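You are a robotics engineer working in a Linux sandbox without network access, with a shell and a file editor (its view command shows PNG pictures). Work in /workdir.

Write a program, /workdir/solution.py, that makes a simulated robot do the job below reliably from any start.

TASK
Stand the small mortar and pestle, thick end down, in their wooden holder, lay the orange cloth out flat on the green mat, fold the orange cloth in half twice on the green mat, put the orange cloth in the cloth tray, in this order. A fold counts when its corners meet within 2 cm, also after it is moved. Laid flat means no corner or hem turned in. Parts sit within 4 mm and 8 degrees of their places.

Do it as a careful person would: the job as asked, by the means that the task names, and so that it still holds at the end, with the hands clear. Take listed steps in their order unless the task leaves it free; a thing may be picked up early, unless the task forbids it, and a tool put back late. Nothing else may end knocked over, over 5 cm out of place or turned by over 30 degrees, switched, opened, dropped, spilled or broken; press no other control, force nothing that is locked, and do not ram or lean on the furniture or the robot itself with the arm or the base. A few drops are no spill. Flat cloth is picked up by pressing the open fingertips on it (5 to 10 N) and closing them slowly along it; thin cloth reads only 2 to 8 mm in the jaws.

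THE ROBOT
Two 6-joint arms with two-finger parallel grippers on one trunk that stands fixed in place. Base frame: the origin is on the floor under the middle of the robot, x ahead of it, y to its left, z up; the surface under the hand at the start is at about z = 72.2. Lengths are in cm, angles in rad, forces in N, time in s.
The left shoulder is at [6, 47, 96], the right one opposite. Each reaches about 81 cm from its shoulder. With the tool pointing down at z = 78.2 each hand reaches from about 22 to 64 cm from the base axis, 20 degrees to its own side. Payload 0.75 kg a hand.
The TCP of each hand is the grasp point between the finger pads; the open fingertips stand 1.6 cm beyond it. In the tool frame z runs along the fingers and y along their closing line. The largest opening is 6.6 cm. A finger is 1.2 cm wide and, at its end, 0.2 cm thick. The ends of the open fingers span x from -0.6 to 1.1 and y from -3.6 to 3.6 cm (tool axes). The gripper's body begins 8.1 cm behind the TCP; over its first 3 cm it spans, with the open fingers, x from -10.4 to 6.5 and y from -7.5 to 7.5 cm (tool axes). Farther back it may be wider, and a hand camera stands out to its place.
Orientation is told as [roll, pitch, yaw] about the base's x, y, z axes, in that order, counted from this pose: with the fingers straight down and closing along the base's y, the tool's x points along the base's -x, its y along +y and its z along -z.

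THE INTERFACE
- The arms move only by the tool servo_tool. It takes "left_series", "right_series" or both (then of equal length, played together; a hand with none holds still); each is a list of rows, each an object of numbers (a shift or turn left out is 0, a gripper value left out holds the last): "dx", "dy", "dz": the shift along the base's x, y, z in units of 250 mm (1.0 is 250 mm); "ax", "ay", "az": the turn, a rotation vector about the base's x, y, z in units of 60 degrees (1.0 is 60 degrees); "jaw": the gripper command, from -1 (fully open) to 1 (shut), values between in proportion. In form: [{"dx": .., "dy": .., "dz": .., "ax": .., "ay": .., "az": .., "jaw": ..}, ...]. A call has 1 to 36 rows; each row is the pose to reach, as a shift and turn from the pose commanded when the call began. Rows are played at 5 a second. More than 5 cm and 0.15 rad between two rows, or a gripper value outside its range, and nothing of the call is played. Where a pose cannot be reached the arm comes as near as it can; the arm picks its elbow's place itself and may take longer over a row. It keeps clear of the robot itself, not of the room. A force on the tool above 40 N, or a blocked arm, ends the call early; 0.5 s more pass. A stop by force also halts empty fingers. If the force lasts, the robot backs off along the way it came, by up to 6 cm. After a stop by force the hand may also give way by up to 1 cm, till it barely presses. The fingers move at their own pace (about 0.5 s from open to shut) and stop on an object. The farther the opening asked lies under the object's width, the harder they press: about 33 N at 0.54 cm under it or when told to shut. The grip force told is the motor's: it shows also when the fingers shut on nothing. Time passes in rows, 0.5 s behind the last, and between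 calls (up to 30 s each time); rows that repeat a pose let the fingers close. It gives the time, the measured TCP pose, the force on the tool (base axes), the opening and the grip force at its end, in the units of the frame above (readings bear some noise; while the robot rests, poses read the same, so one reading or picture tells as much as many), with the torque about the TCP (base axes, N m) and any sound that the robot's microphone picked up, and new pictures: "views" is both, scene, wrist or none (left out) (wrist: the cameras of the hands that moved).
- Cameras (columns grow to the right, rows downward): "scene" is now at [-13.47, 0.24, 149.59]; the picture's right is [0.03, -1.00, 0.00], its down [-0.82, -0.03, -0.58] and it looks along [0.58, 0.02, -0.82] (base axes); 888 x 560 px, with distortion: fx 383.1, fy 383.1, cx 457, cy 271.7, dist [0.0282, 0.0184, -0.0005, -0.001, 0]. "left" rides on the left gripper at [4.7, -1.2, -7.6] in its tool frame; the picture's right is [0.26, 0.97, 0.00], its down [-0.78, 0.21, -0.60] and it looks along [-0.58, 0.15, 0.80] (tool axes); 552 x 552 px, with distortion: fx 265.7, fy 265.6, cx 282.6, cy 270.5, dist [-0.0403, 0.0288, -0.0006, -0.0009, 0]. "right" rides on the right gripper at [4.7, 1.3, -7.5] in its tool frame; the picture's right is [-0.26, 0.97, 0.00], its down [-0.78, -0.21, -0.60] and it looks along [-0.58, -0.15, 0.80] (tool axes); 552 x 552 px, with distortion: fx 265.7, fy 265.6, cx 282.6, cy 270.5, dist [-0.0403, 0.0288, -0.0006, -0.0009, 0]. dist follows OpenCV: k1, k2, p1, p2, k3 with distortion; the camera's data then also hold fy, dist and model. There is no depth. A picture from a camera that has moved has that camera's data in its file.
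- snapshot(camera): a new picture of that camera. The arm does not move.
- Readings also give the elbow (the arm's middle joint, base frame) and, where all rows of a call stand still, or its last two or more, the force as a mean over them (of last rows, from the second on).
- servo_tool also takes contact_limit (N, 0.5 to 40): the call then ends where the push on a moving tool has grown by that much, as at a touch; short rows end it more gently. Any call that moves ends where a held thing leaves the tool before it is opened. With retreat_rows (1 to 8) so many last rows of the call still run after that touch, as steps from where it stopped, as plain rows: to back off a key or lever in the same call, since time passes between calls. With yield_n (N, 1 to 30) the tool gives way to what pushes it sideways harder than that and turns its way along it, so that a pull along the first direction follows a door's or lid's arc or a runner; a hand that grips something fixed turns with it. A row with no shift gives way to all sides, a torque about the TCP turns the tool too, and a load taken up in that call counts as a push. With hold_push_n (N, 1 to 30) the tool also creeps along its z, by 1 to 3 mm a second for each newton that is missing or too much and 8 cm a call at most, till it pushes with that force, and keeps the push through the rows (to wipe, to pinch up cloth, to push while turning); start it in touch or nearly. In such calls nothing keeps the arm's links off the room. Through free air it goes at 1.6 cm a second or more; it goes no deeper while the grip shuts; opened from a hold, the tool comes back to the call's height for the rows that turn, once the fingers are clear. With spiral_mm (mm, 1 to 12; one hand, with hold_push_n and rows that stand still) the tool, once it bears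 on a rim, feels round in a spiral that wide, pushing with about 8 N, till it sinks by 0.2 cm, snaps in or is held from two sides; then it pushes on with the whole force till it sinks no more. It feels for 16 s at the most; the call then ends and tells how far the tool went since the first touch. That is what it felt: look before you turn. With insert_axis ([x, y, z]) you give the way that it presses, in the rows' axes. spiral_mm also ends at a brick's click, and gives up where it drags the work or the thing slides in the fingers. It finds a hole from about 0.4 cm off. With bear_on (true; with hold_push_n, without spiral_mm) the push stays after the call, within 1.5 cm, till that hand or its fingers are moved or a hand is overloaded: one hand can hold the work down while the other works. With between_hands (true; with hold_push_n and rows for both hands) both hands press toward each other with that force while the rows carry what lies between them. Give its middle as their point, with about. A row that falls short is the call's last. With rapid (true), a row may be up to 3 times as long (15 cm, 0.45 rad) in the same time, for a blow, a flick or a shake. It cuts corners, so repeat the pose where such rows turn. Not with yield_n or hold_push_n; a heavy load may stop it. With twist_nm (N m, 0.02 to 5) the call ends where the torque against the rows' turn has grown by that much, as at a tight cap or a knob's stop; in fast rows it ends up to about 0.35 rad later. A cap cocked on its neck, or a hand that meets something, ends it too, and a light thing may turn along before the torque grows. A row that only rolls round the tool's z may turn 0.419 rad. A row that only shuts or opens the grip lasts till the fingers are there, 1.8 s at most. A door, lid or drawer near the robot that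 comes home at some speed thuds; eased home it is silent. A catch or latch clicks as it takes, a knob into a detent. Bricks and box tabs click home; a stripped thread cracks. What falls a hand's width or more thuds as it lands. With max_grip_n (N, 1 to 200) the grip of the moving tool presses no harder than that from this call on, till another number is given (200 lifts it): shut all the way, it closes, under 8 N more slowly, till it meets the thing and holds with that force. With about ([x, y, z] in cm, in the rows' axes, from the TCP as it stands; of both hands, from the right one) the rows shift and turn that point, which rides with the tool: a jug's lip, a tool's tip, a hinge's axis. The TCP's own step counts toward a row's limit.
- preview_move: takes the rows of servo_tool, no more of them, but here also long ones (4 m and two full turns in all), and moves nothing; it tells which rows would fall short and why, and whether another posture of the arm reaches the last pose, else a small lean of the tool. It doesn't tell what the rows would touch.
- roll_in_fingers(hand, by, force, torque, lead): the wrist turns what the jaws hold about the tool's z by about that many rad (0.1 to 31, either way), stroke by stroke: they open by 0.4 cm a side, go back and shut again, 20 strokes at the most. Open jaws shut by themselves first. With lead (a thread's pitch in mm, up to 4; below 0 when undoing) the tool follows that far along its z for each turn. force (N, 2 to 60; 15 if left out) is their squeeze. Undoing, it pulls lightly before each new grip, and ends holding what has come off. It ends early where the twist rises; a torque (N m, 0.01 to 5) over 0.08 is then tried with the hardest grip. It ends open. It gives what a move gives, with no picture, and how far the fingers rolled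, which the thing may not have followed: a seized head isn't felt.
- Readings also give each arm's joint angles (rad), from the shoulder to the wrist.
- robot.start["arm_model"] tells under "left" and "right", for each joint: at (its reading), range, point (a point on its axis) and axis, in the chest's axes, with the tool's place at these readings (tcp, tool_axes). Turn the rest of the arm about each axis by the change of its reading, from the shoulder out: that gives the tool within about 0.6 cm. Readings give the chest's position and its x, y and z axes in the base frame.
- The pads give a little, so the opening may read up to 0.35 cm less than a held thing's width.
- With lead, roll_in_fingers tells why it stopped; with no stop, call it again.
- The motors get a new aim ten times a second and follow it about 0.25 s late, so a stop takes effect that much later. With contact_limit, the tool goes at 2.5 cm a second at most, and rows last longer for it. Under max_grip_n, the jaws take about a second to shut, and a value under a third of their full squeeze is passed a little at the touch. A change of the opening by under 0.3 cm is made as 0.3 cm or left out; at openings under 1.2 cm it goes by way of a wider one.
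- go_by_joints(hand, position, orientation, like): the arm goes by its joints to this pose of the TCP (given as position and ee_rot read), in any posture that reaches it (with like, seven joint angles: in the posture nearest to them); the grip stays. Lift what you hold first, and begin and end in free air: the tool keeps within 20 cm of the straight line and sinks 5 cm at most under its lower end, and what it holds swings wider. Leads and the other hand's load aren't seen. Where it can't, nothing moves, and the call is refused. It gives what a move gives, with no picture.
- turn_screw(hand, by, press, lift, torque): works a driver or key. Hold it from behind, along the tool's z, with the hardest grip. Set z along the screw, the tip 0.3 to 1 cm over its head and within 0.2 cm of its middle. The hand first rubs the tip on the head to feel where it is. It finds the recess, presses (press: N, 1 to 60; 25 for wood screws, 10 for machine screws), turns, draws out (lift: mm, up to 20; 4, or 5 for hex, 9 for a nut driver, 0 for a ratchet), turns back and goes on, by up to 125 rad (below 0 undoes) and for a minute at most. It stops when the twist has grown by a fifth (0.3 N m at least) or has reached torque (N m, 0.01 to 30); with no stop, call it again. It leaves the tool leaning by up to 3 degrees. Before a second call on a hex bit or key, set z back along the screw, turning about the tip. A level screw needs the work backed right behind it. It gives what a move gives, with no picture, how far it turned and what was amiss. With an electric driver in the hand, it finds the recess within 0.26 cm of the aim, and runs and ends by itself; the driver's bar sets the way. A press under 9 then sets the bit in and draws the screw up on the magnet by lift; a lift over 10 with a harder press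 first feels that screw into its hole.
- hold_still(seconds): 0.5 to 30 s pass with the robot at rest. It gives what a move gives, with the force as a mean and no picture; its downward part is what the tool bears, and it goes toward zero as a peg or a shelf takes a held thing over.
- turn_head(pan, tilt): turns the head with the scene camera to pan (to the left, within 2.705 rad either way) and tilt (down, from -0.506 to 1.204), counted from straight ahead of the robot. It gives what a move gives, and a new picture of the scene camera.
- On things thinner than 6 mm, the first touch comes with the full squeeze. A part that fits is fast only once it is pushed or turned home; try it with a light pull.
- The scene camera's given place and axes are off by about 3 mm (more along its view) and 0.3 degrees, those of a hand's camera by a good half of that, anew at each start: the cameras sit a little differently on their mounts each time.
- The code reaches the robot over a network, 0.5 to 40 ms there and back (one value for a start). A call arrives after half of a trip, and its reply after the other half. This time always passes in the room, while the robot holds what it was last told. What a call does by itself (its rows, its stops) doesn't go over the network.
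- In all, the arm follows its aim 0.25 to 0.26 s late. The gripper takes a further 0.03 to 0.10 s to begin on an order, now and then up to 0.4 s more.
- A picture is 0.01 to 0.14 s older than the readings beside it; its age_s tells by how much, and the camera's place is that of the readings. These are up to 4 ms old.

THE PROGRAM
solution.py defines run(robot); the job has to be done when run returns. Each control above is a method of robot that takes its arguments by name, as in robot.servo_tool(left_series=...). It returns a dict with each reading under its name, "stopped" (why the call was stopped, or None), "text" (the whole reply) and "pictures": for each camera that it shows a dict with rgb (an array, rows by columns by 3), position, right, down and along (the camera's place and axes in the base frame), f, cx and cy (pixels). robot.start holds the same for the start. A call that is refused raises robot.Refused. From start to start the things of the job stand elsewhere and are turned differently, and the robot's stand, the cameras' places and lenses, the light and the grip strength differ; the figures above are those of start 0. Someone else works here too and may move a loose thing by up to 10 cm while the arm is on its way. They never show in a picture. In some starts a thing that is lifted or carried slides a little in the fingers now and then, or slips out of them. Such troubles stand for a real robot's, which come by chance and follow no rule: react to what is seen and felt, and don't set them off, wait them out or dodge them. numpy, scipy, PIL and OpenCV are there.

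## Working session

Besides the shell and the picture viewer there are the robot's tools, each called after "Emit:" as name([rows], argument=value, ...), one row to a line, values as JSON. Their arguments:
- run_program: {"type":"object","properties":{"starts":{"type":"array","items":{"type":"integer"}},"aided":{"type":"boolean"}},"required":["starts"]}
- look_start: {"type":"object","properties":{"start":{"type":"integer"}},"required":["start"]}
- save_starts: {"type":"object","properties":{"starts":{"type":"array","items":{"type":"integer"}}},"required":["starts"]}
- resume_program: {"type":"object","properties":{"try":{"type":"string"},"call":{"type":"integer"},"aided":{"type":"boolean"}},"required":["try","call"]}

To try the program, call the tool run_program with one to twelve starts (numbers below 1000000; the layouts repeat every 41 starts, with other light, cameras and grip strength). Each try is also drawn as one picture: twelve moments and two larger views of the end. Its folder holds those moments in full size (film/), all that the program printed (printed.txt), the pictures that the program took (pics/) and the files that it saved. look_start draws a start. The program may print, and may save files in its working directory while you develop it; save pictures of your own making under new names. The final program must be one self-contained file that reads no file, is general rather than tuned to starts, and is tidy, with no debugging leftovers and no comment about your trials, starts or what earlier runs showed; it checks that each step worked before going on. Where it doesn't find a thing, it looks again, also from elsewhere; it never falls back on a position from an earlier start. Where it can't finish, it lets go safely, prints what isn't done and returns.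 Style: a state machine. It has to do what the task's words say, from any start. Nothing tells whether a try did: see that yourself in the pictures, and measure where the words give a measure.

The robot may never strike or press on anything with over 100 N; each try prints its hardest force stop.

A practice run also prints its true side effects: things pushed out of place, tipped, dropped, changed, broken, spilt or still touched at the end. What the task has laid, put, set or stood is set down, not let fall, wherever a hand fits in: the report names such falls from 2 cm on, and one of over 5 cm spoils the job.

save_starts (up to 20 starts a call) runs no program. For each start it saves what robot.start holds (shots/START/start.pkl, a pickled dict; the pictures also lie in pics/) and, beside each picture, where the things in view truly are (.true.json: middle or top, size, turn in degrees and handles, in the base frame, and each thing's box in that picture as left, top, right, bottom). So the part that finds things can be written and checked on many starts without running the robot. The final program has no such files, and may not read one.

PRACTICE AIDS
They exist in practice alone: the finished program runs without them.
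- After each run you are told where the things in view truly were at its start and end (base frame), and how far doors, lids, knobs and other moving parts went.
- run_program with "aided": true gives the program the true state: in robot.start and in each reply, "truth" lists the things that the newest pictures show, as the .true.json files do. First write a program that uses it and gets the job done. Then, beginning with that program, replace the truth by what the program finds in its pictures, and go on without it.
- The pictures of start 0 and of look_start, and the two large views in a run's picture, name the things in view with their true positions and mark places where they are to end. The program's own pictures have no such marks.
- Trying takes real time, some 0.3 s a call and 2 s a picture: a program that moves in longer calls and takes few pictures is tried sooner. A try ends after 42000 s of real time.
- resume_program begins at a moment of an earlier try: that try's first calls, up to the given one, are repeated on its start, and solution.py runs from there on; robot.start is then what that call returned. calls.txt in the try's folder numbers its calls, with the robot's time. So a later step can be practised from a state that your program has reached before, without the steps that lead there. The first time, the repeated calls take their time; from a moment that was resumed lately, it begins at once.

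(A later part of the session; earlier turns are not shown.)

View /tmp/m.png

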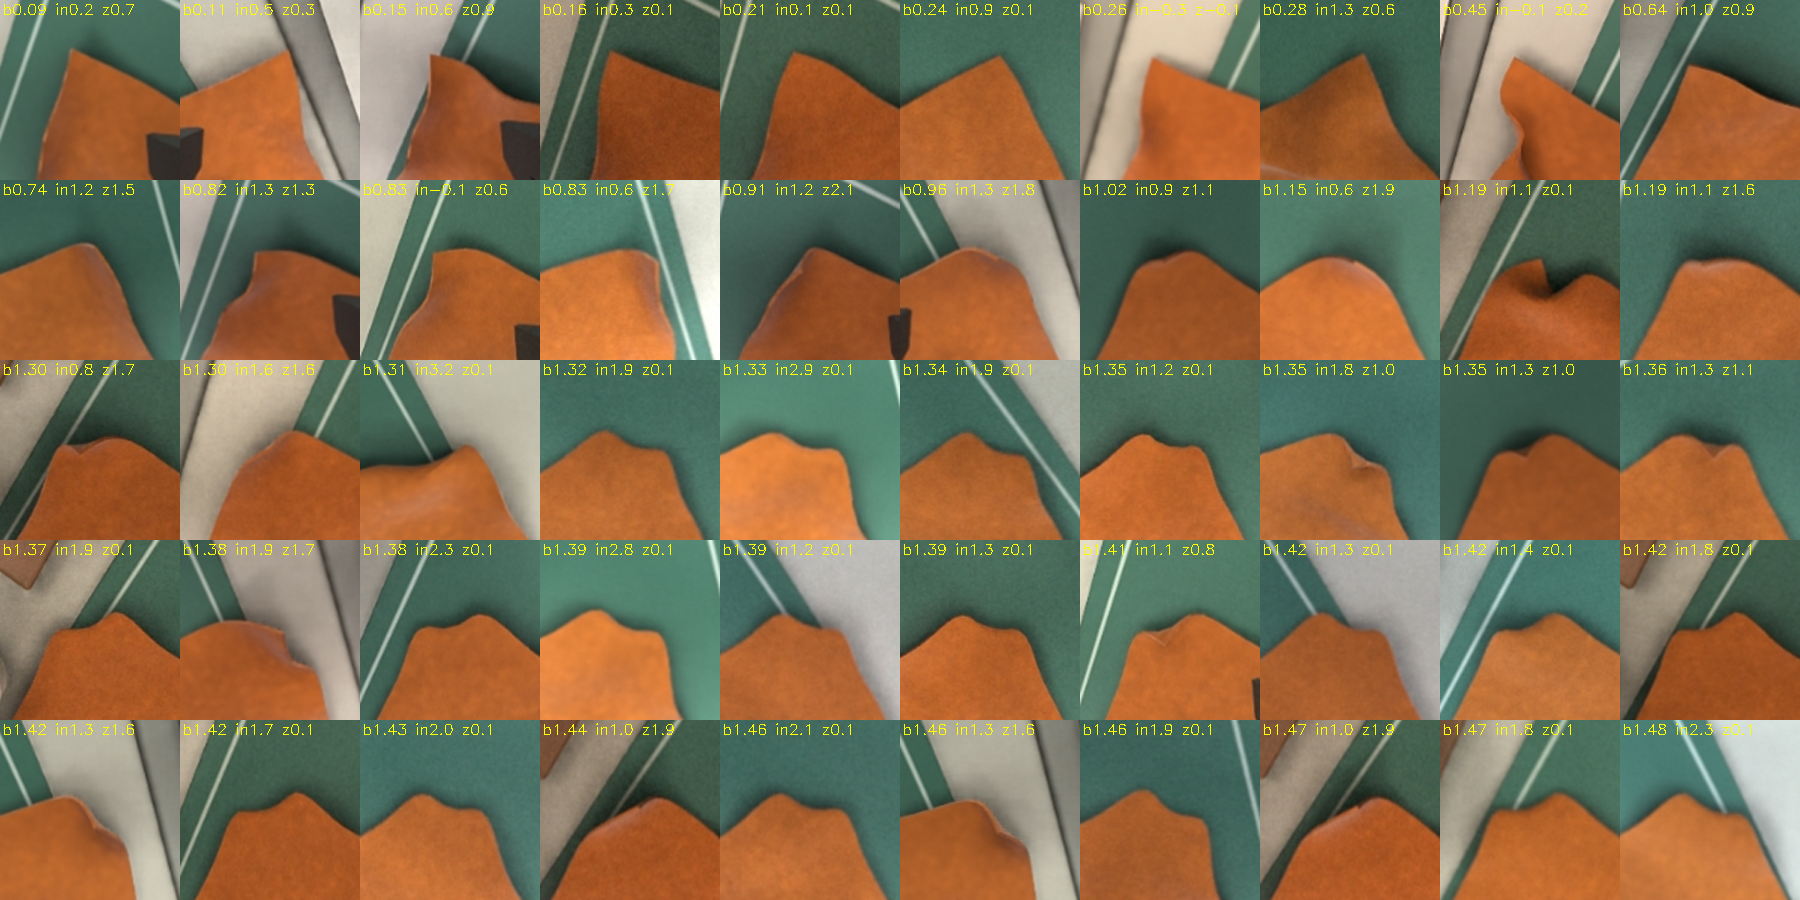

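```bash
cd /workdir; wc -l src/*.py; cat src/80_job.py
```

```text
   416 src/10_core.py
   217 src/20_mat.py
   104 src/30_bench.py
   240 src/40_pieces.py
   153 src/45_stand.py
   208 src/50_cloth.py
   372 src/60_handle.py
   610 src/80_job.py
  2320 total
# ---------------------------------------------------------------- the job

CALIBRATION_STATIONS = (((28, 2, 100, 0.1, 0.0), (30, 30, 99, -0.7, 0.0)),
                        ((40, 6, 98, -1.7, 0.0), (44, 32, 88, -1.9, 0.0)),
                        ((30, 0, 88, -0.2, 0.3), (28, 30, 87, -0.6, 0.25)))
SEARCH_STATIONS = np.array([(x, y) for y in (37, 12, -12, -37) for x in (-13, -1, 10)], float)
HEAP_TOP = 80.0
NEARLY_OPEN = 0.86
LAYING_REACH = 67.5
CREASE_X = 26.0
FOLD_INSET = 1.6
CURL = 0.5
STRIP_GAP = 1.5
PACKET_GAP = 1.5
ALLOWED_GAP = 2.0
MOST_TROUBLES = 30
MOST_STATES = 600


class Job:
    """The state machine: each state is a method that returns the next state, or None at the end."""

    def __init__(self, robot):
        self.rig = Rig(robot)
        self.bench = None
        self.dice = np.random.default_rng(1)
        self.troubles = []
        self.places, self.taken_from = {}, None
        self.outline, self.shade, self.open_share = None, None, 0.0
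        self.laid_along, self.pinches = np.zeros(2), None
        self.spread_from, self.smoothed, self.slid, self.rounds = [], [], 0, 0
        self.covered_corners, self.folded, self.refolds = {}, False, 0
        self.nudges, self.in_tray = 0, False

    @property
    def unseated(self):
        return [piece for piece in PIECES if not self.bench or piece not in self.bench.seated]

    @property
    def tucks(self):
        return tucks_of(self.outline, self.shade, 0.21 + 0.02 * max(0, self.rounds - 9))

    @property
    def turned_in(self):
        return sum(depth for _, _, depth in self.tucks)

    # ------------------------------------------------------------ getting ready

    def set_up(self):
        """Finds the mat and calibrates both arms on it."""
        rig = self.rig
        rig.scene_shift = np.zeros(3)
        withdraw(rig)
        for pan, tilt in ((0.05, 0.85), (0.15, 0.95), (-0.05, 0.75)):
            rig.robot.turn_head(pan=pan, tilt=tilt)
            mat = find_mat(rig.look("scene"))
            if mat is not None:
                break
        else:
            raise Trouble("the mat is not in sight")
        calibration = Calibration(rig, mat)
        for hands in (HANDS, HANDS[::-1]):
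            for stations in CALIBRATION_STATIONS:
                goals = {}
                for hand, (x, y, z, yaw, lean) in zip(hands, stations):
                    xy = x, mat[1] / 2 + y * SIDE[hand]
                    goals[hand] = pose(xy, z, yaw * SIDE[hand], lean * rig.arms[hand].outward(xy))
                travel(rig, goals)
                rig.wait(0.5)
                for hand in HANDS:
                    calibration.add(hand, rig.look(hand))
        if calibration.fit() > 1.0:
            raise Trouble("the hands' pictures of the mat do not agree")
        self.bench = Bench(calibration.mat)
        return self.survey

    def seek(self, name, finder, asides):
        """Looks for a thing with the head, and failing that with the hands; returns the find and its picture."""
        rig = self.rig
        withdraw(rig)
        for station in [None, *product(asides, (-10, 0, 8))]:
            camera = "scene" if station is None else "left" if station[0] > 0 else "right"
            if station:
                withdraw(rig, [OTHER[camera]])
                travel(rig, {camera: pose(self.bench.mat[:2] + station[::-1], 96, -0.26 * SIDE[camera])})
            view = rig.look(camera)
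            found = finder(view, self.bench)
            if found is not None:
                return found, view
        raise Trouble(f"the {name} is not in sight")

    def find_fixture(self, name, finder, half, top):
        self.bench.boxes[name] = (*self.seek(name, finder, [-30])[0], half, top)

    def see_cloth(self, z=MAT_Z + 0.2):
        self.outline, view = self.seek("cloth", partial(cloth_outline, z=z), [36, 5, -30])
        self.shade = shading(view, self.outline)
        self.open_share = area_of(self.outline) / CLOTH_SIDE ** 2
        return self.outline

    def survey(self):
        """Notes where the holder, the tray and the cloth are."""
        if PESTLE in self.unseated:
            self.find_fixture("holder", find_holder, HOLDER_HALF, HOLDER_TOP)
        if not self.in_tray:
            self.find_fixture("tray", find_tray, TRAY_HALF, TRAY_RIM)
        middle, size, angle = cv2.minAreaRect(self.see_cloth().astype(np.float32))
        self.bench.boxes["cloth"] = (middle, np.radians(angle), np.divide(size, 2), HEAP_TOP)
        return self.find_piece

    # ------------------------------------------------------------ standing the mortar and the pestle

    def note(self, piece, foot, axis):
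        self.places[piece] = foot, axis
        self.bench.boxes[piece.name] = piece.box(foot, axis)

    def locate(self, piece):
        """Looks for a piece where it was last, then all over the table, till it has been seen from close by."""
        last = [self.bench.boxes[piece.name][0]] if piece in self.places else []
        for least_score, xy in product((0.42, 0.3), last + list(self.bench.mat[:2] + SEARCH_STATIONS)):
            for _ in range(3):
                found = spot_pieces(views_round(self.rig, xy), self.bench, xy, least_score)
                for each in found.keys() & self.unseated:
                    self.note(each, *found[each])
                if piece not in found:
                    break
                looked_at, xy = xy, self.bench.boxes[piece.name][0]
                if norm(xy - looked_at) < 3.5:
                    return found[piece]
        raise Trouble(f"the {piece.name} is not in sight")

    def find_piece(self):
        """Finds the next piece, and the other one so that the fingers can keep clear of it."""
        if not self.unseated:
            return self.check_tray if self.in_tray else self.judge_cloth
        for other in self.unseated[1:]:
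            if other not in self.places:
                self.locate(other)
        foot, axis = self.locate(self.unseated[0])
        handy = axis[2] > 0.99 and foot[1] < RELAY[1] + 5 and not self.bench.covers("holder", foot, 1)
        return self.seat_piece if handy else self.relay_piece

    def take_piece(self, hand, foot, axis):
        """Picks the next piece up and brings it above a place; returns the pose for putting it there, or None."""
        rig, bench, piece = self.rig, self.bench, self.unseated[0]
        withdraw(rig, [OTHER[hand]])
        ends = plan_transfer(rig, bench, hand, piece, self.places[piece], (foot, axis))
        if ends is None:
            return None
        pick, put = ends
        put[:3] += tool_axes(put) @ pick_up(rig, bench, hand, piece, self.places[piece], pick)
        self.taken_from = hand, pick, self.places[piece]
        try:
            convey(rig, bench, hand, piece, put, put[2] - bench.floor(foot))
        finally:
            self.note(piece, foot + (rig.arms[hand].measured() - put)[:3] * (1, 1, 0), axis)
        return put

    def relay_piece(self):
        """Stands the piece on the mat between the hands; a fallen pestle may have to be turned there first."""
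        piece = self.unseated[0]
        other = PESTLE if piece is MORTAR else MORTAR
        relay = max((RELAY + (ahead, 0, 0) for ahead in (0, 7, -3)),
                    key=lambda spot: min(7, self.bench.gap(other.name, spot)))
        hands = sorted(HANDS, key=lambda hand: -SIDE[hand] * self.places[piece][0][1])
        turned_places = [(relay + piece.radius * UP - 2 * axis, axis) for axis in (LYING[-2], LYING[2])]
        for (foot, axis), hand in product([(relay, UP)] + turned_places * (piece is PESTLE), hands):
            put = self.take_piece(hand, foot, axis)
            if put is not None:
                set_down(self.rig, hand, put, 0.0)
                let_go(self.rig, hand, piece.opening)
                return self.find_piece
        if piece is PESTLE:
            raise Trouble("no hand can take the pestle where it is")
        drag_mortar(self.rig, self.bench, hands[0], self.places[piece][0])
        return self.find_piece

    def see_seat(self, piece, reach):
        """Where the right hand's camera sees a seat, or None if it isn't near where it should be."""
        score, seen = find_circle(self.rig.look("right"), self.bench.seat(piece), reach, self.bench.circle_at(piece))
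        return seen if score > 0.4 + 0.15 * reach else None

    def seat_piece(self):
        rig, bench, piece = self.rig, self.bench, self.unseated[0]
        travel(rig, {"right": lookout("right", bench.seat(piece))})
        seen = self.see_seat(piece, 2.0)
        if seen is None:
            return self.survey
        bench.seat_seen(piece, seen)
        put = self.take_piece("right", bench.seat(piece), UP)
        if put is None:
            return self.relay_piece
        rim = piece.seat_circle[1]
        in_place = self.see_seat(PESTLE if piece is MORTAR else MORTAR, 0.6) is not None
        if not in_place or set_down(rig, "right", put, rim) > max(rim - 0.5, 1.7):
            return self.put_back
        let_go(rig, "right", piece.opening)
        return self.check_seat

    def put_back(self):
        """Sets the held piece down where it was taken from."""
        (hand, pick, source), piece = self.taken_from, self.unseated[0]
        convey(self.rig, self.bench, hand, piece, pick, pick[2] - self.bench.floor(source[0]))
        self.note(piece, *source)
        set_down(self.rig, hand, pick, 0.0)
        let_go(self.rig, hand, piece.opening)
        return self.find_piece

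    def is_seated(self, piece):
        seen = seated_at(views_round(self.rig, self.bench.seat(piece)), self.bench, piece)
        if seen is not None:
            self.bench.seat_seen(piece, seen)
        return seen is not None

    def check_seat(self):
        piece = self.unseated[0]
        if self.is_seated(piece):
            self.bench.seated.add(piece)
        return self.find_piece

    # ------------------------------------------------------------ laying the cloth flat

    def lane(self):
        """The y on which the cloth is laid and folded: on the mat, and near the robot's middle."""
        return np.clip(0.0, self.bench.mat[1] - 2, self.bench.mat[1] + 2)

    def view_corner(self, corners, i, aside=0.0):
        """A picture of one of the cloth's corners from above it."""
        hand = "left" if i > 1 and not self.in_tray else "right"
        inward = unit(unit(corners[[i - 1, i - 3]] - corners[i]).sum(0))
        above = pose(corners[i] + 2.1 * inward + aside, MAT_Z + 7, np.clip(bearing(inward), -2.2, 2.2))
        withdraw(self.rig, [OTHER[hand]])
        travel(self.rig, {hand: above}, openings={hand: FULL_OPENING})
        self.rig.wait(0.5)
        return self.rig.look(hand)

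    def lies_flat(self):
        """Whether nothing is turned in; a corner that is still in doubt after smoothing is judged from close by."""
        corners, tucks = rectangle_of(self.outline), self.tucks
        doubtful = [i for place, _, depth in tucks for i in range(4) if depth < 2.2 and np.allclose(place, corners[i])]
        if len(doubtful) < len(tucks) or (doubtful and not self.smoothed):
            return False
        return not any(corner_turned_in(self.view_corner(corners, i), self.bench, corners, i) for i in doubtful)

    def judge_cloth(self):
        """Chooses the next step toward a flat cloth; one that brings no gain gives way to a more thorough one."""
        self.see_cloth()
        self.rounds += 1
        if self.open_share > NEARLY_OPEN:
            flat = self.lies_flat()
            withdraw(self.rig)
            if flat:
                return self.centre_on_mat
            if not self.smoothed or (len(self.smoothed) < 3 and self.turned_in < 0.85 * self.smoothed[-1]):
                return self.smooth
        stuck = len(self.spread_from) > 2 and self.open_share < min(NEARLY_OPEN, self.spread_from[-2] + 0.05)
        return self.spread if self.laid_along.any() and len(self.spread_from) < 8 and not stuck else self.draw_out

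    def draw_out(self):
        """Takes the cloth by the tip that is most likely one of its corners."""
        rig, bench, outline = self.rig, self.bench, self.outline
        angles, middle = inner_angles(outline), outline.mean(0)
        choices = []
        for i, way, hand in product(tips_of(outline), (1, -1), HANDS):
            along = unit(outline[(i + 16 * way) % len(outline)] - outline[i])
            pinch = Pinch(hand, outline[i], along, -way * left_of(along), 1, inset_at(angles[i]))
            if abs(pinch.closing(0.0)[3] + 0.6 * SIDE[hand]) < 2.4 and pinch.fits(rig, bench):
                trailing = norm(outline[i] - middle - 20 * self.laid_along)
                choices.append((4 * abs(angles[i] - 1.4) - trailing + 6 * abs(pinch.lean) + 25 * (hand == "right")
                                + self.dice.uniform(0, 2), pinch))
        if choices:
            take_hems(rig, bench, [min(choices, key=lambda choice: choice[0])[1]])
        else:
            take_pleat(rig, bench, outline)
        return self.lay_from_tip

    def lay_from_tip(self):
        """Hangs the cloth from one hand and draws it out to the left across the mat, so that a corner trails."""
        rig = self.rig
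        hand = next(hand for hand in HANDS if holds(rig, hand))
        now = rig.arms[hand].goal
        start = np.array([36.0, max(self.bench.mat[1] - 17, -13.0)])
        yaw, run = (-0.3, 45) if hand == "left" else (0.0, 11 - start[1])
        way = left_of(heading(yaw))
        above = (now[:2] + start) / 2
        carry(rig, {hand: pose(0.6 * now[:2] + 0.4 * above, max(now[2], 95), yaw)})
        carry(rig, {hand: [pose(above, 114, yaw), pose(start, 114, yaw)]}, speed=18)
        carry(rig, {hand: [pose(start + gone * way, MAT_Z + 1.2 + left, yaw) for gone, left in laying_curve(run, 38)]})
        drop_hems(rig, [hand], way)
        self.laid_along, self.spread_from, self.smoothed = way, [], []
        return self.judge_cloth

    def sides_to_take(self):
        """Ends of the sides to hang the cloth from, the most promising first, and how far from them to take hold."""
        if self.open_share > NEARLY_OPEN:
            corners, tucks = rectangle_of(self.outline), self.tucks
            worst = max(tucks, key=lambda tuck: tuck[2])[0] if tucks else corners.mean(0)
            insets = np.clip(1.2 - 1.4 * depth_inside(self.outline, corners), 1.9, 5.5)
            sides = [(0.1 * norm(corners[[i - 1, i]] - worst).min(), corners[[i - 1, i]], insets[[i - 1, i]])
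                     for i in range(4)]
        else:
            sides = []
            for doubt, ends, angles in likely_hems(self.outline, self.shade):
                leading = left_of(unit(ends[0] - ends[1])) @ self.laid_along
                sides.append((doubt + 2 * max(0.0, leading - 0.4), ends, inset_at(angles)))
< truncated lines 316-330 >
...   if self.slid < (self.open_share > 0.62) + (self.open_share > NEARLY_OPEN):
                self.slid += 1
                middle, angle = self.outline.mean(0), wrap(-np.pi / 2 - bearing(ends[1] - ends[0]))
                goal = (NEAR_HEM_X + 1, self.lane()) - turned(ends.mean(0) - middle, angle)
                slide(rig, bench, self.outline, middle, goal, angle)
                self.see_cloth()
                self.laid_along = turned(self.laid_along, angle)
                return self.spread
        return self.draw_out

    def lay_from_side(self):
        """Hangs the cloth from both hands and lays it ahead on the mat; one that turns out short is laid nearer."""
        rig, bench, pinches = self.rig, self.bench, self.pinches
        angle = squaring(pinches)
        middle = (pinches[0].spot + pinches[1].spot) / 2
        forward = np.sign(turned(pinches[0].out, angle)[0])
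        for pinch in pinches:
            pinch.lean = max(pinch.lean, 0.05)

        def through(stations):
            return {pinch.hand: [pinch.posed(xy + turned(pinch.spot - middle, swing), z, lean * forward, swing)
                                 for xy, z, lean, swing in stations] for pinch in pinches}

        def laying(end_x):
            return [(start + (gone, 0), MAT_Z + 1.1 + left, 0.008 * gone, angle)
                    for gone, left in laying_curve(end_x - start[0], 30.5)]

        half_width = norm(pinches[1].spot - middle)
        lane = max(np.clip(-12, bench.mat[1] - 15, bench.mat[1] - 11) + half_width, min(0.0, 9 - half_width))
        centre = np.array([36.0, lane])
        start = np.array([max(21.0, bench.mat[0] - MAT_HALF[0] + 1), lane])
        end_x = min(bench.mat[0] + MAT_HALF[0], NEAR_HEM_X + CLOTH_SIDE) - OVERHANG - 0.5
        end_x = min(end_x, 6 + np.sqrt(LAYING_REACH ** 2 - (47 + abs(lane) - half_width) ** 2) - BITE - 1.4)
        carry(rig, through([(middle + share * (centre - middle), 80 + 26 * share ** 0.7, 0, share * angle)
                            for share in (0.1, 0.4, 0.7, 1.0)] + [(start, 104, 0, angle)]))
        carry(rig, through(laying(end_x)))
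        outline = cloth_outline(rig.look("scene"), bench)
        spare = 0.0 if outline is None else min(outline[:, 0].min() - NEAR_HEM_X - 1, 14.0)
        if spare > 3:
            carry(rig, through(laying(end_x)[::-2]), speed=18)
            carry(rig, through(laying(end_x - spare)))
        drop_hems(rig, HANDS, AHEAD)
        self.laid_along = AHEAD
        return self.judge_cloth

    def smooth(self):
        """Strokes the corners and hems that are turned in outward, with the cloth where the hands have room."""
        self.smoothed.append(self.turned_in)
        self.line_up(1.2)
        for end, way, depth in self.tucks:
            behind = max(2 * depth + 2.0, 6.0)
            for back in np.linspace(behind, 6.0, 1 + int(np.ceil((behind - 6.4) / 3.5))):
                iron(self.rig, self.bench, end - back * way, way, 1)
        return self.judge_cloth

    def line_up(self, leeway):
        """Slides the flat or once folded cloth till it runs ahead from a near side where the hands have room."""
        for more in (0.0, 0.0, 0.3, 0.7):
            corners = rectangle_of(self.outline)
            middle, lengths, angle = corners.mean(0), side_lengths(corners), -bearing(forward_of(corners))
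            if lengths[0] < 0.7 * lengths[1]:
                angle += np.pi / 2
            near, nearer, lane = NEAR_HEM_X, 0.9, self.lane()
            if lengths.min() < 0.7 * lengths.max():
                near, nearer, lane = NEAR_END_X + np.clip(self.bench.mat[0] - 38, 0, 1), 0.5, 0.0
            beyond = corners[:, 0].min() - near
            if -nearer - more < beyond < leeway + more and abs(angle) < 0.12 and abs(middle[1] - lane) < 3:
                return corners
            goal = np.array([near - turned(corners - middle, angle)[:, 0].min(), lane])
            slide(self.rig, self.bench, self.outline, middle, goal + 0.4 * unit(goal - middle), angle)
            self.see_cloth()
        raise Trouble("the cloth does not slide into place")

    def centre_on_mat(self):
        """Makes sure that all of the flat cloth lies on the mat."""
        corners = rectangle_of(self.outline)
        if not self.bench.covers("mat", corners, -0.3).all():
            goal = np.array([self.bench.mat[0] + MAT_HALF[0] - CLOTH_SIDE / 2 - 1.5, self.lane()])
            middle = corners[1:3].mean(0) - forward_of(corners) * CLOTH_SIDE / 2
            slide(self.rig, self.bench, self.outline, middle, goal, -bearing(forward_of(corners)))
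            self.see_cloth()
            return self.centre_on_mat
        return self.fold_once

    # ------------------------------------------------------------ folding the cloth

    def fold(self, pinches, ahead):
        """Draws the cloth in by its lifted near hem, and takes that over to the far hem."""
        rig, layers = self.rig, pinches[0].layers
        middle = (pinches[0].spot + pinches[1].spot) / 2
        back = middle[0] - CREASE_X
        creases = np.array([pinch.spot - (back + (pinch.spot - middle) @ ahead) * ahead for pinch in pinches])

        def through(stations):
            paths = {pinch.hand: [] for pinch in pinches}
            for (pinch, crease), (gone, height, tilt) in product(zip(pinches, creases), stations):
                share = 1 - (pinch.overhang - OVERHANG) / np.hypot(gone, height)
                z = MAT_Z + layers * LAYER + share * height
                paths[pinch.hand].append(pinch.posed(crease + share * gone * ahead, z, tilt))
            return paths

        carry(rig, through([(back, 10.0, 0.0), (-2.5 - layers, 18.0, -0.1), (0.0, 13.5, -0.15)]), speed=10)
        expected = [crease + pinch.tip - pinch.hem + CLOTH_SIDE / 2 * ahead for pinch, crease in zip(pinches, creases)]
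        seen = [far_corner(rig.look(pinch.hand), self.bench, place, pinch.along, ahead)
                for pinch, place in zip(pinches, expected)]
        misses = np.array([tip - place for tip, place in zip(seen, expected) if tip is not None])
        if not len(misses):
            raise Trouble("the far corners are not in sight")
        aside = misses[0] @ left_of(ahead) - 0.2 if layers > 1 else misses.mean(0) @ left_of(ahead)
        creases += aside * left_of(ahead) + np.outer(misses @ ahead, ahead)
        carry(rig, through([(4.0, 10.2, 0.15), (9.4, 5.3, 0.6), (13.1 + 0.7 * layers, 1.8, 0.8)]), speed=10)
        rig.settle(HANDS, 0.25)
        slip_out(rig, ahead)
        self.covered_corners = {i: [tip + CURL * (pinch.along - ahead)]
                                for i, tip, pinch in zip((2, 1)[:3 - layers], seen, pinches) if tip is not None}

    def fold_once(self):
        corners = self.line_up(4.0)
        pinches = side_pinches(self.rig, self.bench, corners[[3, 0]], 1, [FOLD_INSET] * 2)
        if pinches is None:
            raise Trouble("the near hem is out of reach")
        take_hems(self.rig, self.bench, pinches)
        gauge_holds(self.rig, self.bench, pinches, corners, (1.3, 1.3))
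        self.fold(pinches, forward_of(corners))
        return self.check_strip

    def fold_again(self):
        corners = self.line_up(1.3)
        self.fold(take_both_layers(self.rig, self.bench, corners), forward_of(corners))
        return self.check_packet

    def iron_corners(self, indices, length):
        """Smooths far corners of the folded cloth; returns all its corners, or None if it hasn't the size it should."""
        corners = rectangle_of(self.see_cloth())
        for i in indices:
            way = turned(forward_of(corners), 0.6 if i == 2 else -0.6)
            iron(self.rig, self.bench, corners[i] - 7 * way, way, 2)
        corners = rectangle_of(self.see_cloth())
        return corners if np.abs(side_lengths(corners) - [CLOTH_SIDE / 2, length] * 2).max() < 3 else None

    def ends_at(self, corners, i, aside=0.0):
        return layer_ends(self.view_corner(corners, i, aside), self.bench, corners, i)

    def gap_at(self, corners, i, aside=0.0):
        return corner_gap(self.ends_at(corners, i, aside), self.covered_corners.get(i, []))

    def start_over(self, laid_along):
        withdraw(self.rig)
        self.laid_along, self.folded, self.in_tray, self.nudges = laid_along, False, False, 0
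        self.spread_from, self.smoothed, self.slid, self.rounds = [], [], 0, 0

    def check_strip(self):
        """A first fold that leaves no margin for the second is opened again."""
        corners = self.iron_corners((1, 2), CLOTH_SIDE)
        if corners is not None and all(self.gap_at(corners, i) < STRIP_GAP + 0.05 * self.refolds for i in (2, 1)):
            withdraw(self.rig)
            return self.fold_again
        self.refolds += 1
        self.start_over(-AHEAD)
        return self.spread

    def check_packet(self):
        """Presses the four corners together, and measures them from the side on which their height widens the gap."""
        corners, widest = self.iron_corners([2], CLOTH_SIDE / 2), min(PACKET_GAP + 0.02 * self.refolds, ALLOWED_GAP)
        if corners is not None:
            *lower, top = self.ends_at(corners, 2)
            press_tip(self.rig, self.bench, top, unit(corners[2] - corners[0]))
            aside = 4.5 * unit(max(lower - top, key=norm))
            self.folded = self.gap_at(corners, 2, aside) < widest and self.gap_at(corners, 1) < ALLOWED_GAP
        if self.folded:
            return self.put_in_tray
        self.refolds += 1
        self.start_over(heading(-0.75 * np.pi))
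        return self.draw_out

    # ------------------------------------------------------------ putting the cloth away

    def by_tray(self, ahead, aside):
        middle, yaw = self.bench.boxes["tray"][:2]
        return middle + turned(np.array([ahead, aside], float), yaw)

    def put_in_tray(self):
        """Turns the corner that all layers share toward the tray, and draws the packet over the rim by it."""
        rig, bench = self.rig, self.bench
        self.find_fixture("tray", find_tray, TRAY_HALF, TRAY_RIM)
        corners = rectangle_of(self.see_cloth())
        entry, way = self.by_tray(-3.5, TRAY_HALF[1]), heading(bench.boxes["tray"][1] - 1.15)
        swing = wrap(bearing(way) - bearing(corners[0] - corners[2]))
        twirl(rig, bench, corners.mean(0), entry - 15.5 * way, swing + 0.1)
        withdraw(rig)
        tip = tip_near(rig.look("scene"), bench, entry - 4.5 * way)
        if tip is None:
            raise Trouble("the folded cloth did not turn")
        pinch = Pinch("right", tip, left_of(way), way, 3, 0.0)
        pinch.bite = 3.0
        take_hems(rig, bench, [pinch])
        stations = [(entry - 2.5 * way, TRAY_RIM + 1.5, 0.0), (entry + 2 * way, TRAY_RIM + 1.5, 0.0),
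                    (self.by_tray(0.5, -2), TRAY_RIM + 1.5, 0.1), (self.by_tray(3.7, -5.0), TRAY_RIM + 1, 0.35),
                    (self.by_tray(7.2, -5.6), TRAY_FLOOR + 1.2, 0.45)]
        carry(rig, {"right": [pinch.posed(xy, z, 0.0, angle) for xy, z, angle in stations]}, speed=8)
        rig.grip({"right": 2.0}, steps=2)
        travel(rig, {"right": raised(rig.arms["right"].goal, 5)}, speed=8)
        return self.check_tray

    def check_tray(self):
        """Makes sure that the cloth shows only through the tray's opening, and slides it off the rim if not."""
        outline = self.see_cloth(TRAY_RIM)
        self.in_tray = self.bench.covers("tray", outline, 0.4).all()
        if self.in_tray:
            return self.check_corners
        if self.nudges > 2 or not self.bench.covers("tray", outline.mean(0), -5):
            raise Trouble("the cloth did not come into the tray")
        self.nudges += 1
        twirl(self.rig, self.bench, self.see_cloth(TRAY_FLOOR + 1).mean(0), self.by_tray(0, 0), 0.0)
        return self.check_tray

    def check_corners(self):
        """Makes sure that the four corners have stayed together on their way into the tray."""
        if self.gap_at(rectangle_of(self.outline), 3) < ALLOWED_GAP + 0.1:
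            return self.check_holder
        self.start_over(np.zeros(2))
        return self.judge_cloth

    def check_holder(self):
        """Makes sure that both pieces still stand in their seats."""
        for piece in PIECES:
            if not any(self.is_seated(piece) for _ in range(2)):
                self.bench.seated.remove(piece)
        return self.survey if self.unseated else self.clear_hands

    # ------------------------------------------------------------ trouble, and the end

    def keep_one_hold(self):
        """Opens the fingers, save those of the first hand that holds something; returns that hand."""
        holding = next((hand for hand in HANDS if holds(self.rig, hand)), None)
        self.rig.grip({hand: FULL_OPENING for hand in HANDS if hand != holding}, steps=4)
        return holding

    def clear_hands(self):
        holding = self.keep_one_hold()
        if holding:
            unload(self.rig, holding)
        withdraw(self.rig)

    def recover(self):
        """Lays down what the hands hold, and goes on from what the cameras show."""
        holding, failed = self.keep_one_hold(), self.troubles[-1][0]
        if holding and failed in (self.relay_piece, self.seat_piece):
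            return self.put_back
        if holding and failed in (self.lay_from_side, self.fold_once, self.fold_again):
            withdraw(self.rig, [OTHER[holding]])
            return self.lay_from_tip
        self.clear_hands()
        if self.unseated:
            return self.survey if self.bench else self.set_up
        if self.in_tray:
            return self.check_tray
        self.start_over(np.zeros(2))
        if [state for state, _ in self.troubles[-2:]] == [failed] * 2:
            self.see_cloth()
            return self.draw_out
        return self.judge_cloth

    def step(self, state):
        try:
            return state()
        except (Trouble, self.rig.robot.Refused, *MISREADINGS) as trouble:
            self.troubles.append((state, str(trouble)))
            return self.recover

    def work(self):
        """Goes from state to state till the job is done; after too many states or troubles it only clears the hands."""
        state, count = self.set_up, 0
        while state and len(self.troubles) < MOST_TROUBLES + 3:
            count += 1
            state = self.step(state if count < MOST_STATES and len(self.troubles) < MOST_TROUBLES else self.clear_hands)

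    def not_done(self):
        missing = [f"the {piece.name} does not stand in the holder" for piece in self.unseated]
        if not self.folded:
            missing.append("the cloth is not folded twice with its corners together")
        return missing + ["the cloth is not in the tray"] * (not self.in_tray)


def run(robot):
    job = Job(robot)
    job.work()
    if job.not_done():
        print("Not done:", "; ".join(job.not_done()))
        if job.troubles:
            print("Last trouble:", job.troubles[-1][1])
```

```bash
cd /workdir; cat src/50_cloth.py
```

```text
# ---------------------------------------------------------------- seeing the cloth

CLOTH_SIDE = 31.2


def warmth(view):
    """How orange each pixel is: below zero on the mat, about zero on grey, and -1 where it is as dark as a finger."""
    red, green, blue = channels(view)
    warm = np.log(red * red / (green * blue)).astype(np.float32)
    vivid = red[(warm > 0.9) & (red > 110)]
    level = np.median(vivid) if len(vivid) > 200 else 180.0
    return np.where((warm < 0) | (red > level * np.interp(warm, (0.5, 1.5), (0.7, 0.4))), np.maximum(warm, -0.9), -1)


def cloth_outline(view, bench, around=None, z=MAT_Z + 0.2):
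    """Outline of the largest orange patch on the table, or round one place, as if it lay at the given height."""
    middle, half, step = (bench.mat[:2] + (1, 7), (26, 53), 0.2) if around is None else (around, (8, 8), 0.1)
    grid = grid_round(middle, half, step, z)
    mask = sample(warmth(view), view.pixels(grid)) > np.where(bench.covers("mat", grid, -1.5), 0.15, 0.52)
    mask &= ~bench.covers("holder", grid, 1.5)
    found = outlines(cv2.morphologyEx(mask.astype(np.uint8), cv2.MORPH_CLOSE, disk(2)), 10 / step ** 2)
    if not found:
        return None
    return resampled(gaussian_filter1d(found[0] * step + grid[0, 0, :2], 1, axis=0, mode="wrap"))


def area_of(outline):
    return cv2.contourArea(outline.astype(np.float32))


def inner_angles(outline, reach=4.0):
    steps = int(reach / OUTLINE_STEP)
    back, forth = (bearing(np.roll(outline, by, 0) - outline) for by in (steps, -steps))
    return (back - forth) % (2 * np.pi)


def tips_of(outline):
    """Indices of the outline's pointed places."""
    angles = gaussian_filter1d(inner_angles(outline, 3.0), 1, mode="wrap")
    sharpest = np.min([np.roll(angles, k) for k in range(-8, 9)], 0)
    return np.nonzero((angles <= sharpest) & (angles < 2.6))[0]


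def depth_inside(outline, points):
    contour = outline.astype(np.float32)
    return np.array([cv2.pointPolygonTest(contour, point, True) for point in np.asarray(points, float).tolist()])


def places_inside(outline, margin, step):
    low, high = outline.min(0), outline.max(0)
    places = np.mgrid[low[0]:high[0]:step, low[1]:high[1]:step].reshape(2, -1).T
    return places[depth_inside(outline, places) > margin]


def shading(view, outline):
    """A function that tells how much darker than its level parts the cloth looks in given places."""
    red = channels(view)[0]

    def brightness(places):
        return sample(red, view.pixels_at(places, MAT_Z + 0.2))

    level = np.percentile(brightness(places_inside(outline, 0.5, 0.8)), 65)
    return lambda places: 1 - brightness(places) / level


def likely_hems(outline, shade):
    """Stretches between tips: how unlike a whole hem, or else a diagonal, each looks, its ends, and their angles."""
    angles = inner_angles(outline)
    for first, second in product(tips_of(outline), repeat=2):
        ends, at_ends = outline[[first, second]], angles[[first, second]]
        inward, length = left_of(unit(ends[1] - ends[0])), norm(ends[1] - ends[0])
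        between = np.roll(outline, -first, 0)[:(second - first) % len(outline) + 1]
        offsets = np.abs((between - ends[0]) @ inward)
        if length > 14 and max(offsets[12], offsets[-13]) < 2.2:
            rounded = np.clip(shade(between[6:-6] + 0.5 * inward).mean() - 0.06, 0, 0.1)
            as_hem = 0.06 * abs(length - CLOTH_SIDE) + 0.2 * max(0, length - CLOTH_SIDE - 1)
            as_hem += 0.8 * np.abs(at_ends - 1.62).sum() + 0.3 * offsets.max() + 10 * rounded
            yield min(as_hem, 1.8 + 0.1 * max(0, 38 - length) + 0.1 * offsets.max()), ends, at_ends


def rectangle_of(outline):
    """Near right, far right, far left and near left corner of the four lines that an outline follows."""
    angle = wrap(np.radians(cv2.minAreaRect(outline.astype(np.float32))[2]), np.pi / 2)
    lines = []
    for normal in turned(MAT_NORMALS, angle):
        out, along = outline @ normal, outline @ left_of(normal)
        central = np.abs(2 * along - along.max() - along.min()) < 0.8 * np.ptp(along)
        lines.append(fit_line(outline[central & (out > out.max() - 0.3 * np.ptp(out))]))
    return np.array([crossing(lines[i - 1], lines[i]) for i in range(4)])


def side_lengths(corners):
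    return norm(np.roll(corners, -1, 0) - corners)


def forward_of(corners):
    return unit(corners[1] + corners[2] - corners[0] - corners[3])


def tucks_of(outline, shade, darkest):
    """Where a nearly square cloth is turned in or up: the place that it should reach, the way there, and how far."""
    corners = rectangle_of(outline)
    lengths, middle = side_lengths(corners), corners.mean(0)
    ways = unit(np.roll(corners, -1, 0) - corners)
    shares = np.linspace(0.05, 0.95, 5)
    hems = [corners[i] + np.outer(shares * lengths[i], ways[i]) for i in range(4)]
    insets = np.arange(0.5, 4, 0.25)[:, None, None]
    unevenness = [shade(hems[i] + insets * left_of(ways[i])).std(0).sum() for i in range(4)]
    for i in np.argsort(unevenness)[::-1]:
        missing = CLOTH_SIDE - np.interp(shares, (0, 1), lengths[[i - 1, i - 3]])
        if missing.max() > 1.4:
            out = -left_of(ways[i])
            return [(place + short * out, out, short) for place, short in zip(hems[i], missing) if short > 0.8]
    places = places_inside(outline, 0.5, 0.25)
    dark = places[(shade(places) > darkest) & (depth_inside(outline, places) < 4)]
    tucks = []
    for corner, depth in zip(corners, depth_inside(outline, corners)):
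        near = norm(dark - corner) < 7
        if depth < -1.2 or near.sum() > 6:
            tucks.append((corner, unit(corner - middle), max(1.5, -depth)))
        dark = dark[~near]
    return tucks + [(place, -left_of(way), 1.5) for hem, way in zip(hems, ways) for place in hem[1:-1]
                    if np.sum(norm(dark - place) < 4) > 15]


def tip_near(view, bench, xy, reach=4.0):
    """The cloth's tip near a place, seen from close by, or None."""
    outline = cloth_outline(view, bench, xy)
    tips = [] if outline is None else [i for i in tips_of(outline) if norm(outline[i] - xy) < reach]
    if not tips:
        return None
    angles = inner_angles(outline)
    best = min(tips, key=lambda i: norm(outline[i] - xy) + 2 * angles[i])
    sides = [fit_line(np.roll(outline, -best, 0)[way * np.arange(4, 15)]) for way in (1, -1)]
    sharp = crossing(*sides)
    return sharp if norm(sharp - outline[best]) < 1.0 else outline[best]


def hem_near(view, bench, xy, out):
    """Where a line through a place leaves the cloth on its way out, seen from close by."""
    outline = cloth_outline(view, bench, xy)
    edge = np.empty((0, 2)) if outline is None else outline - xy
    edge = edge[(np.abs(edge @ left_of(out)) < 0.7) & (np.abs(edge @ out) < 3)] @ out
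    if not len(edge):
        raise Trouble("the cloth is not where it was")
    return xy + out * edge.max()


def far_corner(view, bench, xy, along, out):
    """Where a corner near a place lies, going by the hem that runs along from it, as its tip may curl up; or None."""
    tip = tip_near(view, bench, xy, 6.0)
    return None if tip is None else 0.35 * tip + 0.65 * (hem_near(view, bench, tip + 7 * along, out) - 7 * along)


def edge_depths(view, corner, normals):
    """How far inside either side of a corner the thin shadow of a layer's edge runs."""
    step = 0.05
    depths = grid_round(np.full(2, 2.5), (3, 3), step, 0.0)[..., :2]
    pixels = view.pixels_at(corner - depths @ normals, MAT_Z + 0.3)
    cloth = cv2.erode((sample(warmth(view), pixels) > 0.15).astype(np.uint8), disk(5))
    level = cv2.GaussianBlur(sample(np.log(channels(view, 0.5)[0]), pixels), (0, 0), 1.0)
    slope = np.stack(np.gradient(level, step)[::-1], -1) * cloth[..., None]
    offsets, found = grid_round(np.zeros(2), (1.5, 1.5), step, 0.0)[..., :2], np.zeros(2)
    for way in heading(np.linspace(-0.3, np.pi / 2 + 0.3, 22)):
        narrow, wide = (np.exp(-(offsets @ way / width) ** 2 - (offsets @ left_of(way)) ** 2) for width in (0.06, 0.35))
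        edges = cv2.filter2D(slope @ way, -1, narrow / narrow.sum() - wide / wide.sum()) > 0.22
        found[way.argmax()] = depths[edges][:, way.argmax()].max(initial=found[way.argmax()])
    return found


def corner_outline(view, bench, corners, i):
    """The outline round a corner in a close picture, the ways out of its two sides, and where these sides cross."""
    normals = unit(corners[i] - corners[[i - 1, i - 3]])
    outline = cloth_outline(view, bench, corners[i])
    if outline is None or norm(outline - corners[i]).min() > 4:
        raise Trouble("a corner of the cloth is missing")
    near = outline[norm(outline - corners[i]) < 4.5]
    return near, normals, np.linalg.solve(normals, (near @ normals.T).max(0))


def corner_turned_in(view, bench, corners, i):
    near, _, outer = corner_outline(view, bench, corners, i)
    return norm(near - outer).min() > 1.15


def notches_near(view, bench, corner):
    """The steps in the outline, if any, where one layer's corner stands out beyond another's side."""
    outline = cloth_outline(view, bench, corner)
    free = sample(clear_of_fingers(view).astype(np.float32), view.pixels_at(outline, MAT_Z + 0.2)) > 0.5
    hollow, distance = inner_angles(outline, 0.5) - np.pi, norm(outline - corner)
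    pointed = np.max([-np.roll(hollow, k) * (np.roll(distance, k) > np.roll(distance, -k)) for k in range(-3, 4)], 0)
    deepest = np.max([np.roll(hollow, k) for k in range(-2, 3)], 0)
    return outline[free & (distance < 4) & (hollow >= np.maximum(deepest, 0.3)) & (pointed > 0.38)]


def layer_ends(view, bench, corners, i):
    """The places at a corner where a close picture shows layers to end; the last is that of the top layer."""
    near, normals, outer = corner_outline(view, bench, corners, i)
    tips = near[np.argmax(near @ (normals + 0.35 * normals[::-1]).T, 0)]
    return np.vstack([tips, notches_near(view, bench, outer), outer - edge_depths(view, outer, normals) @ normals])


def corner_gap(ends, covered):
    """How far apart the layers' ends lie, counting in those that were seen before the fold covered them."""
    ends = np.vstack([ends, *covered])
    return norm(ends[:, None] - ends).max()
```

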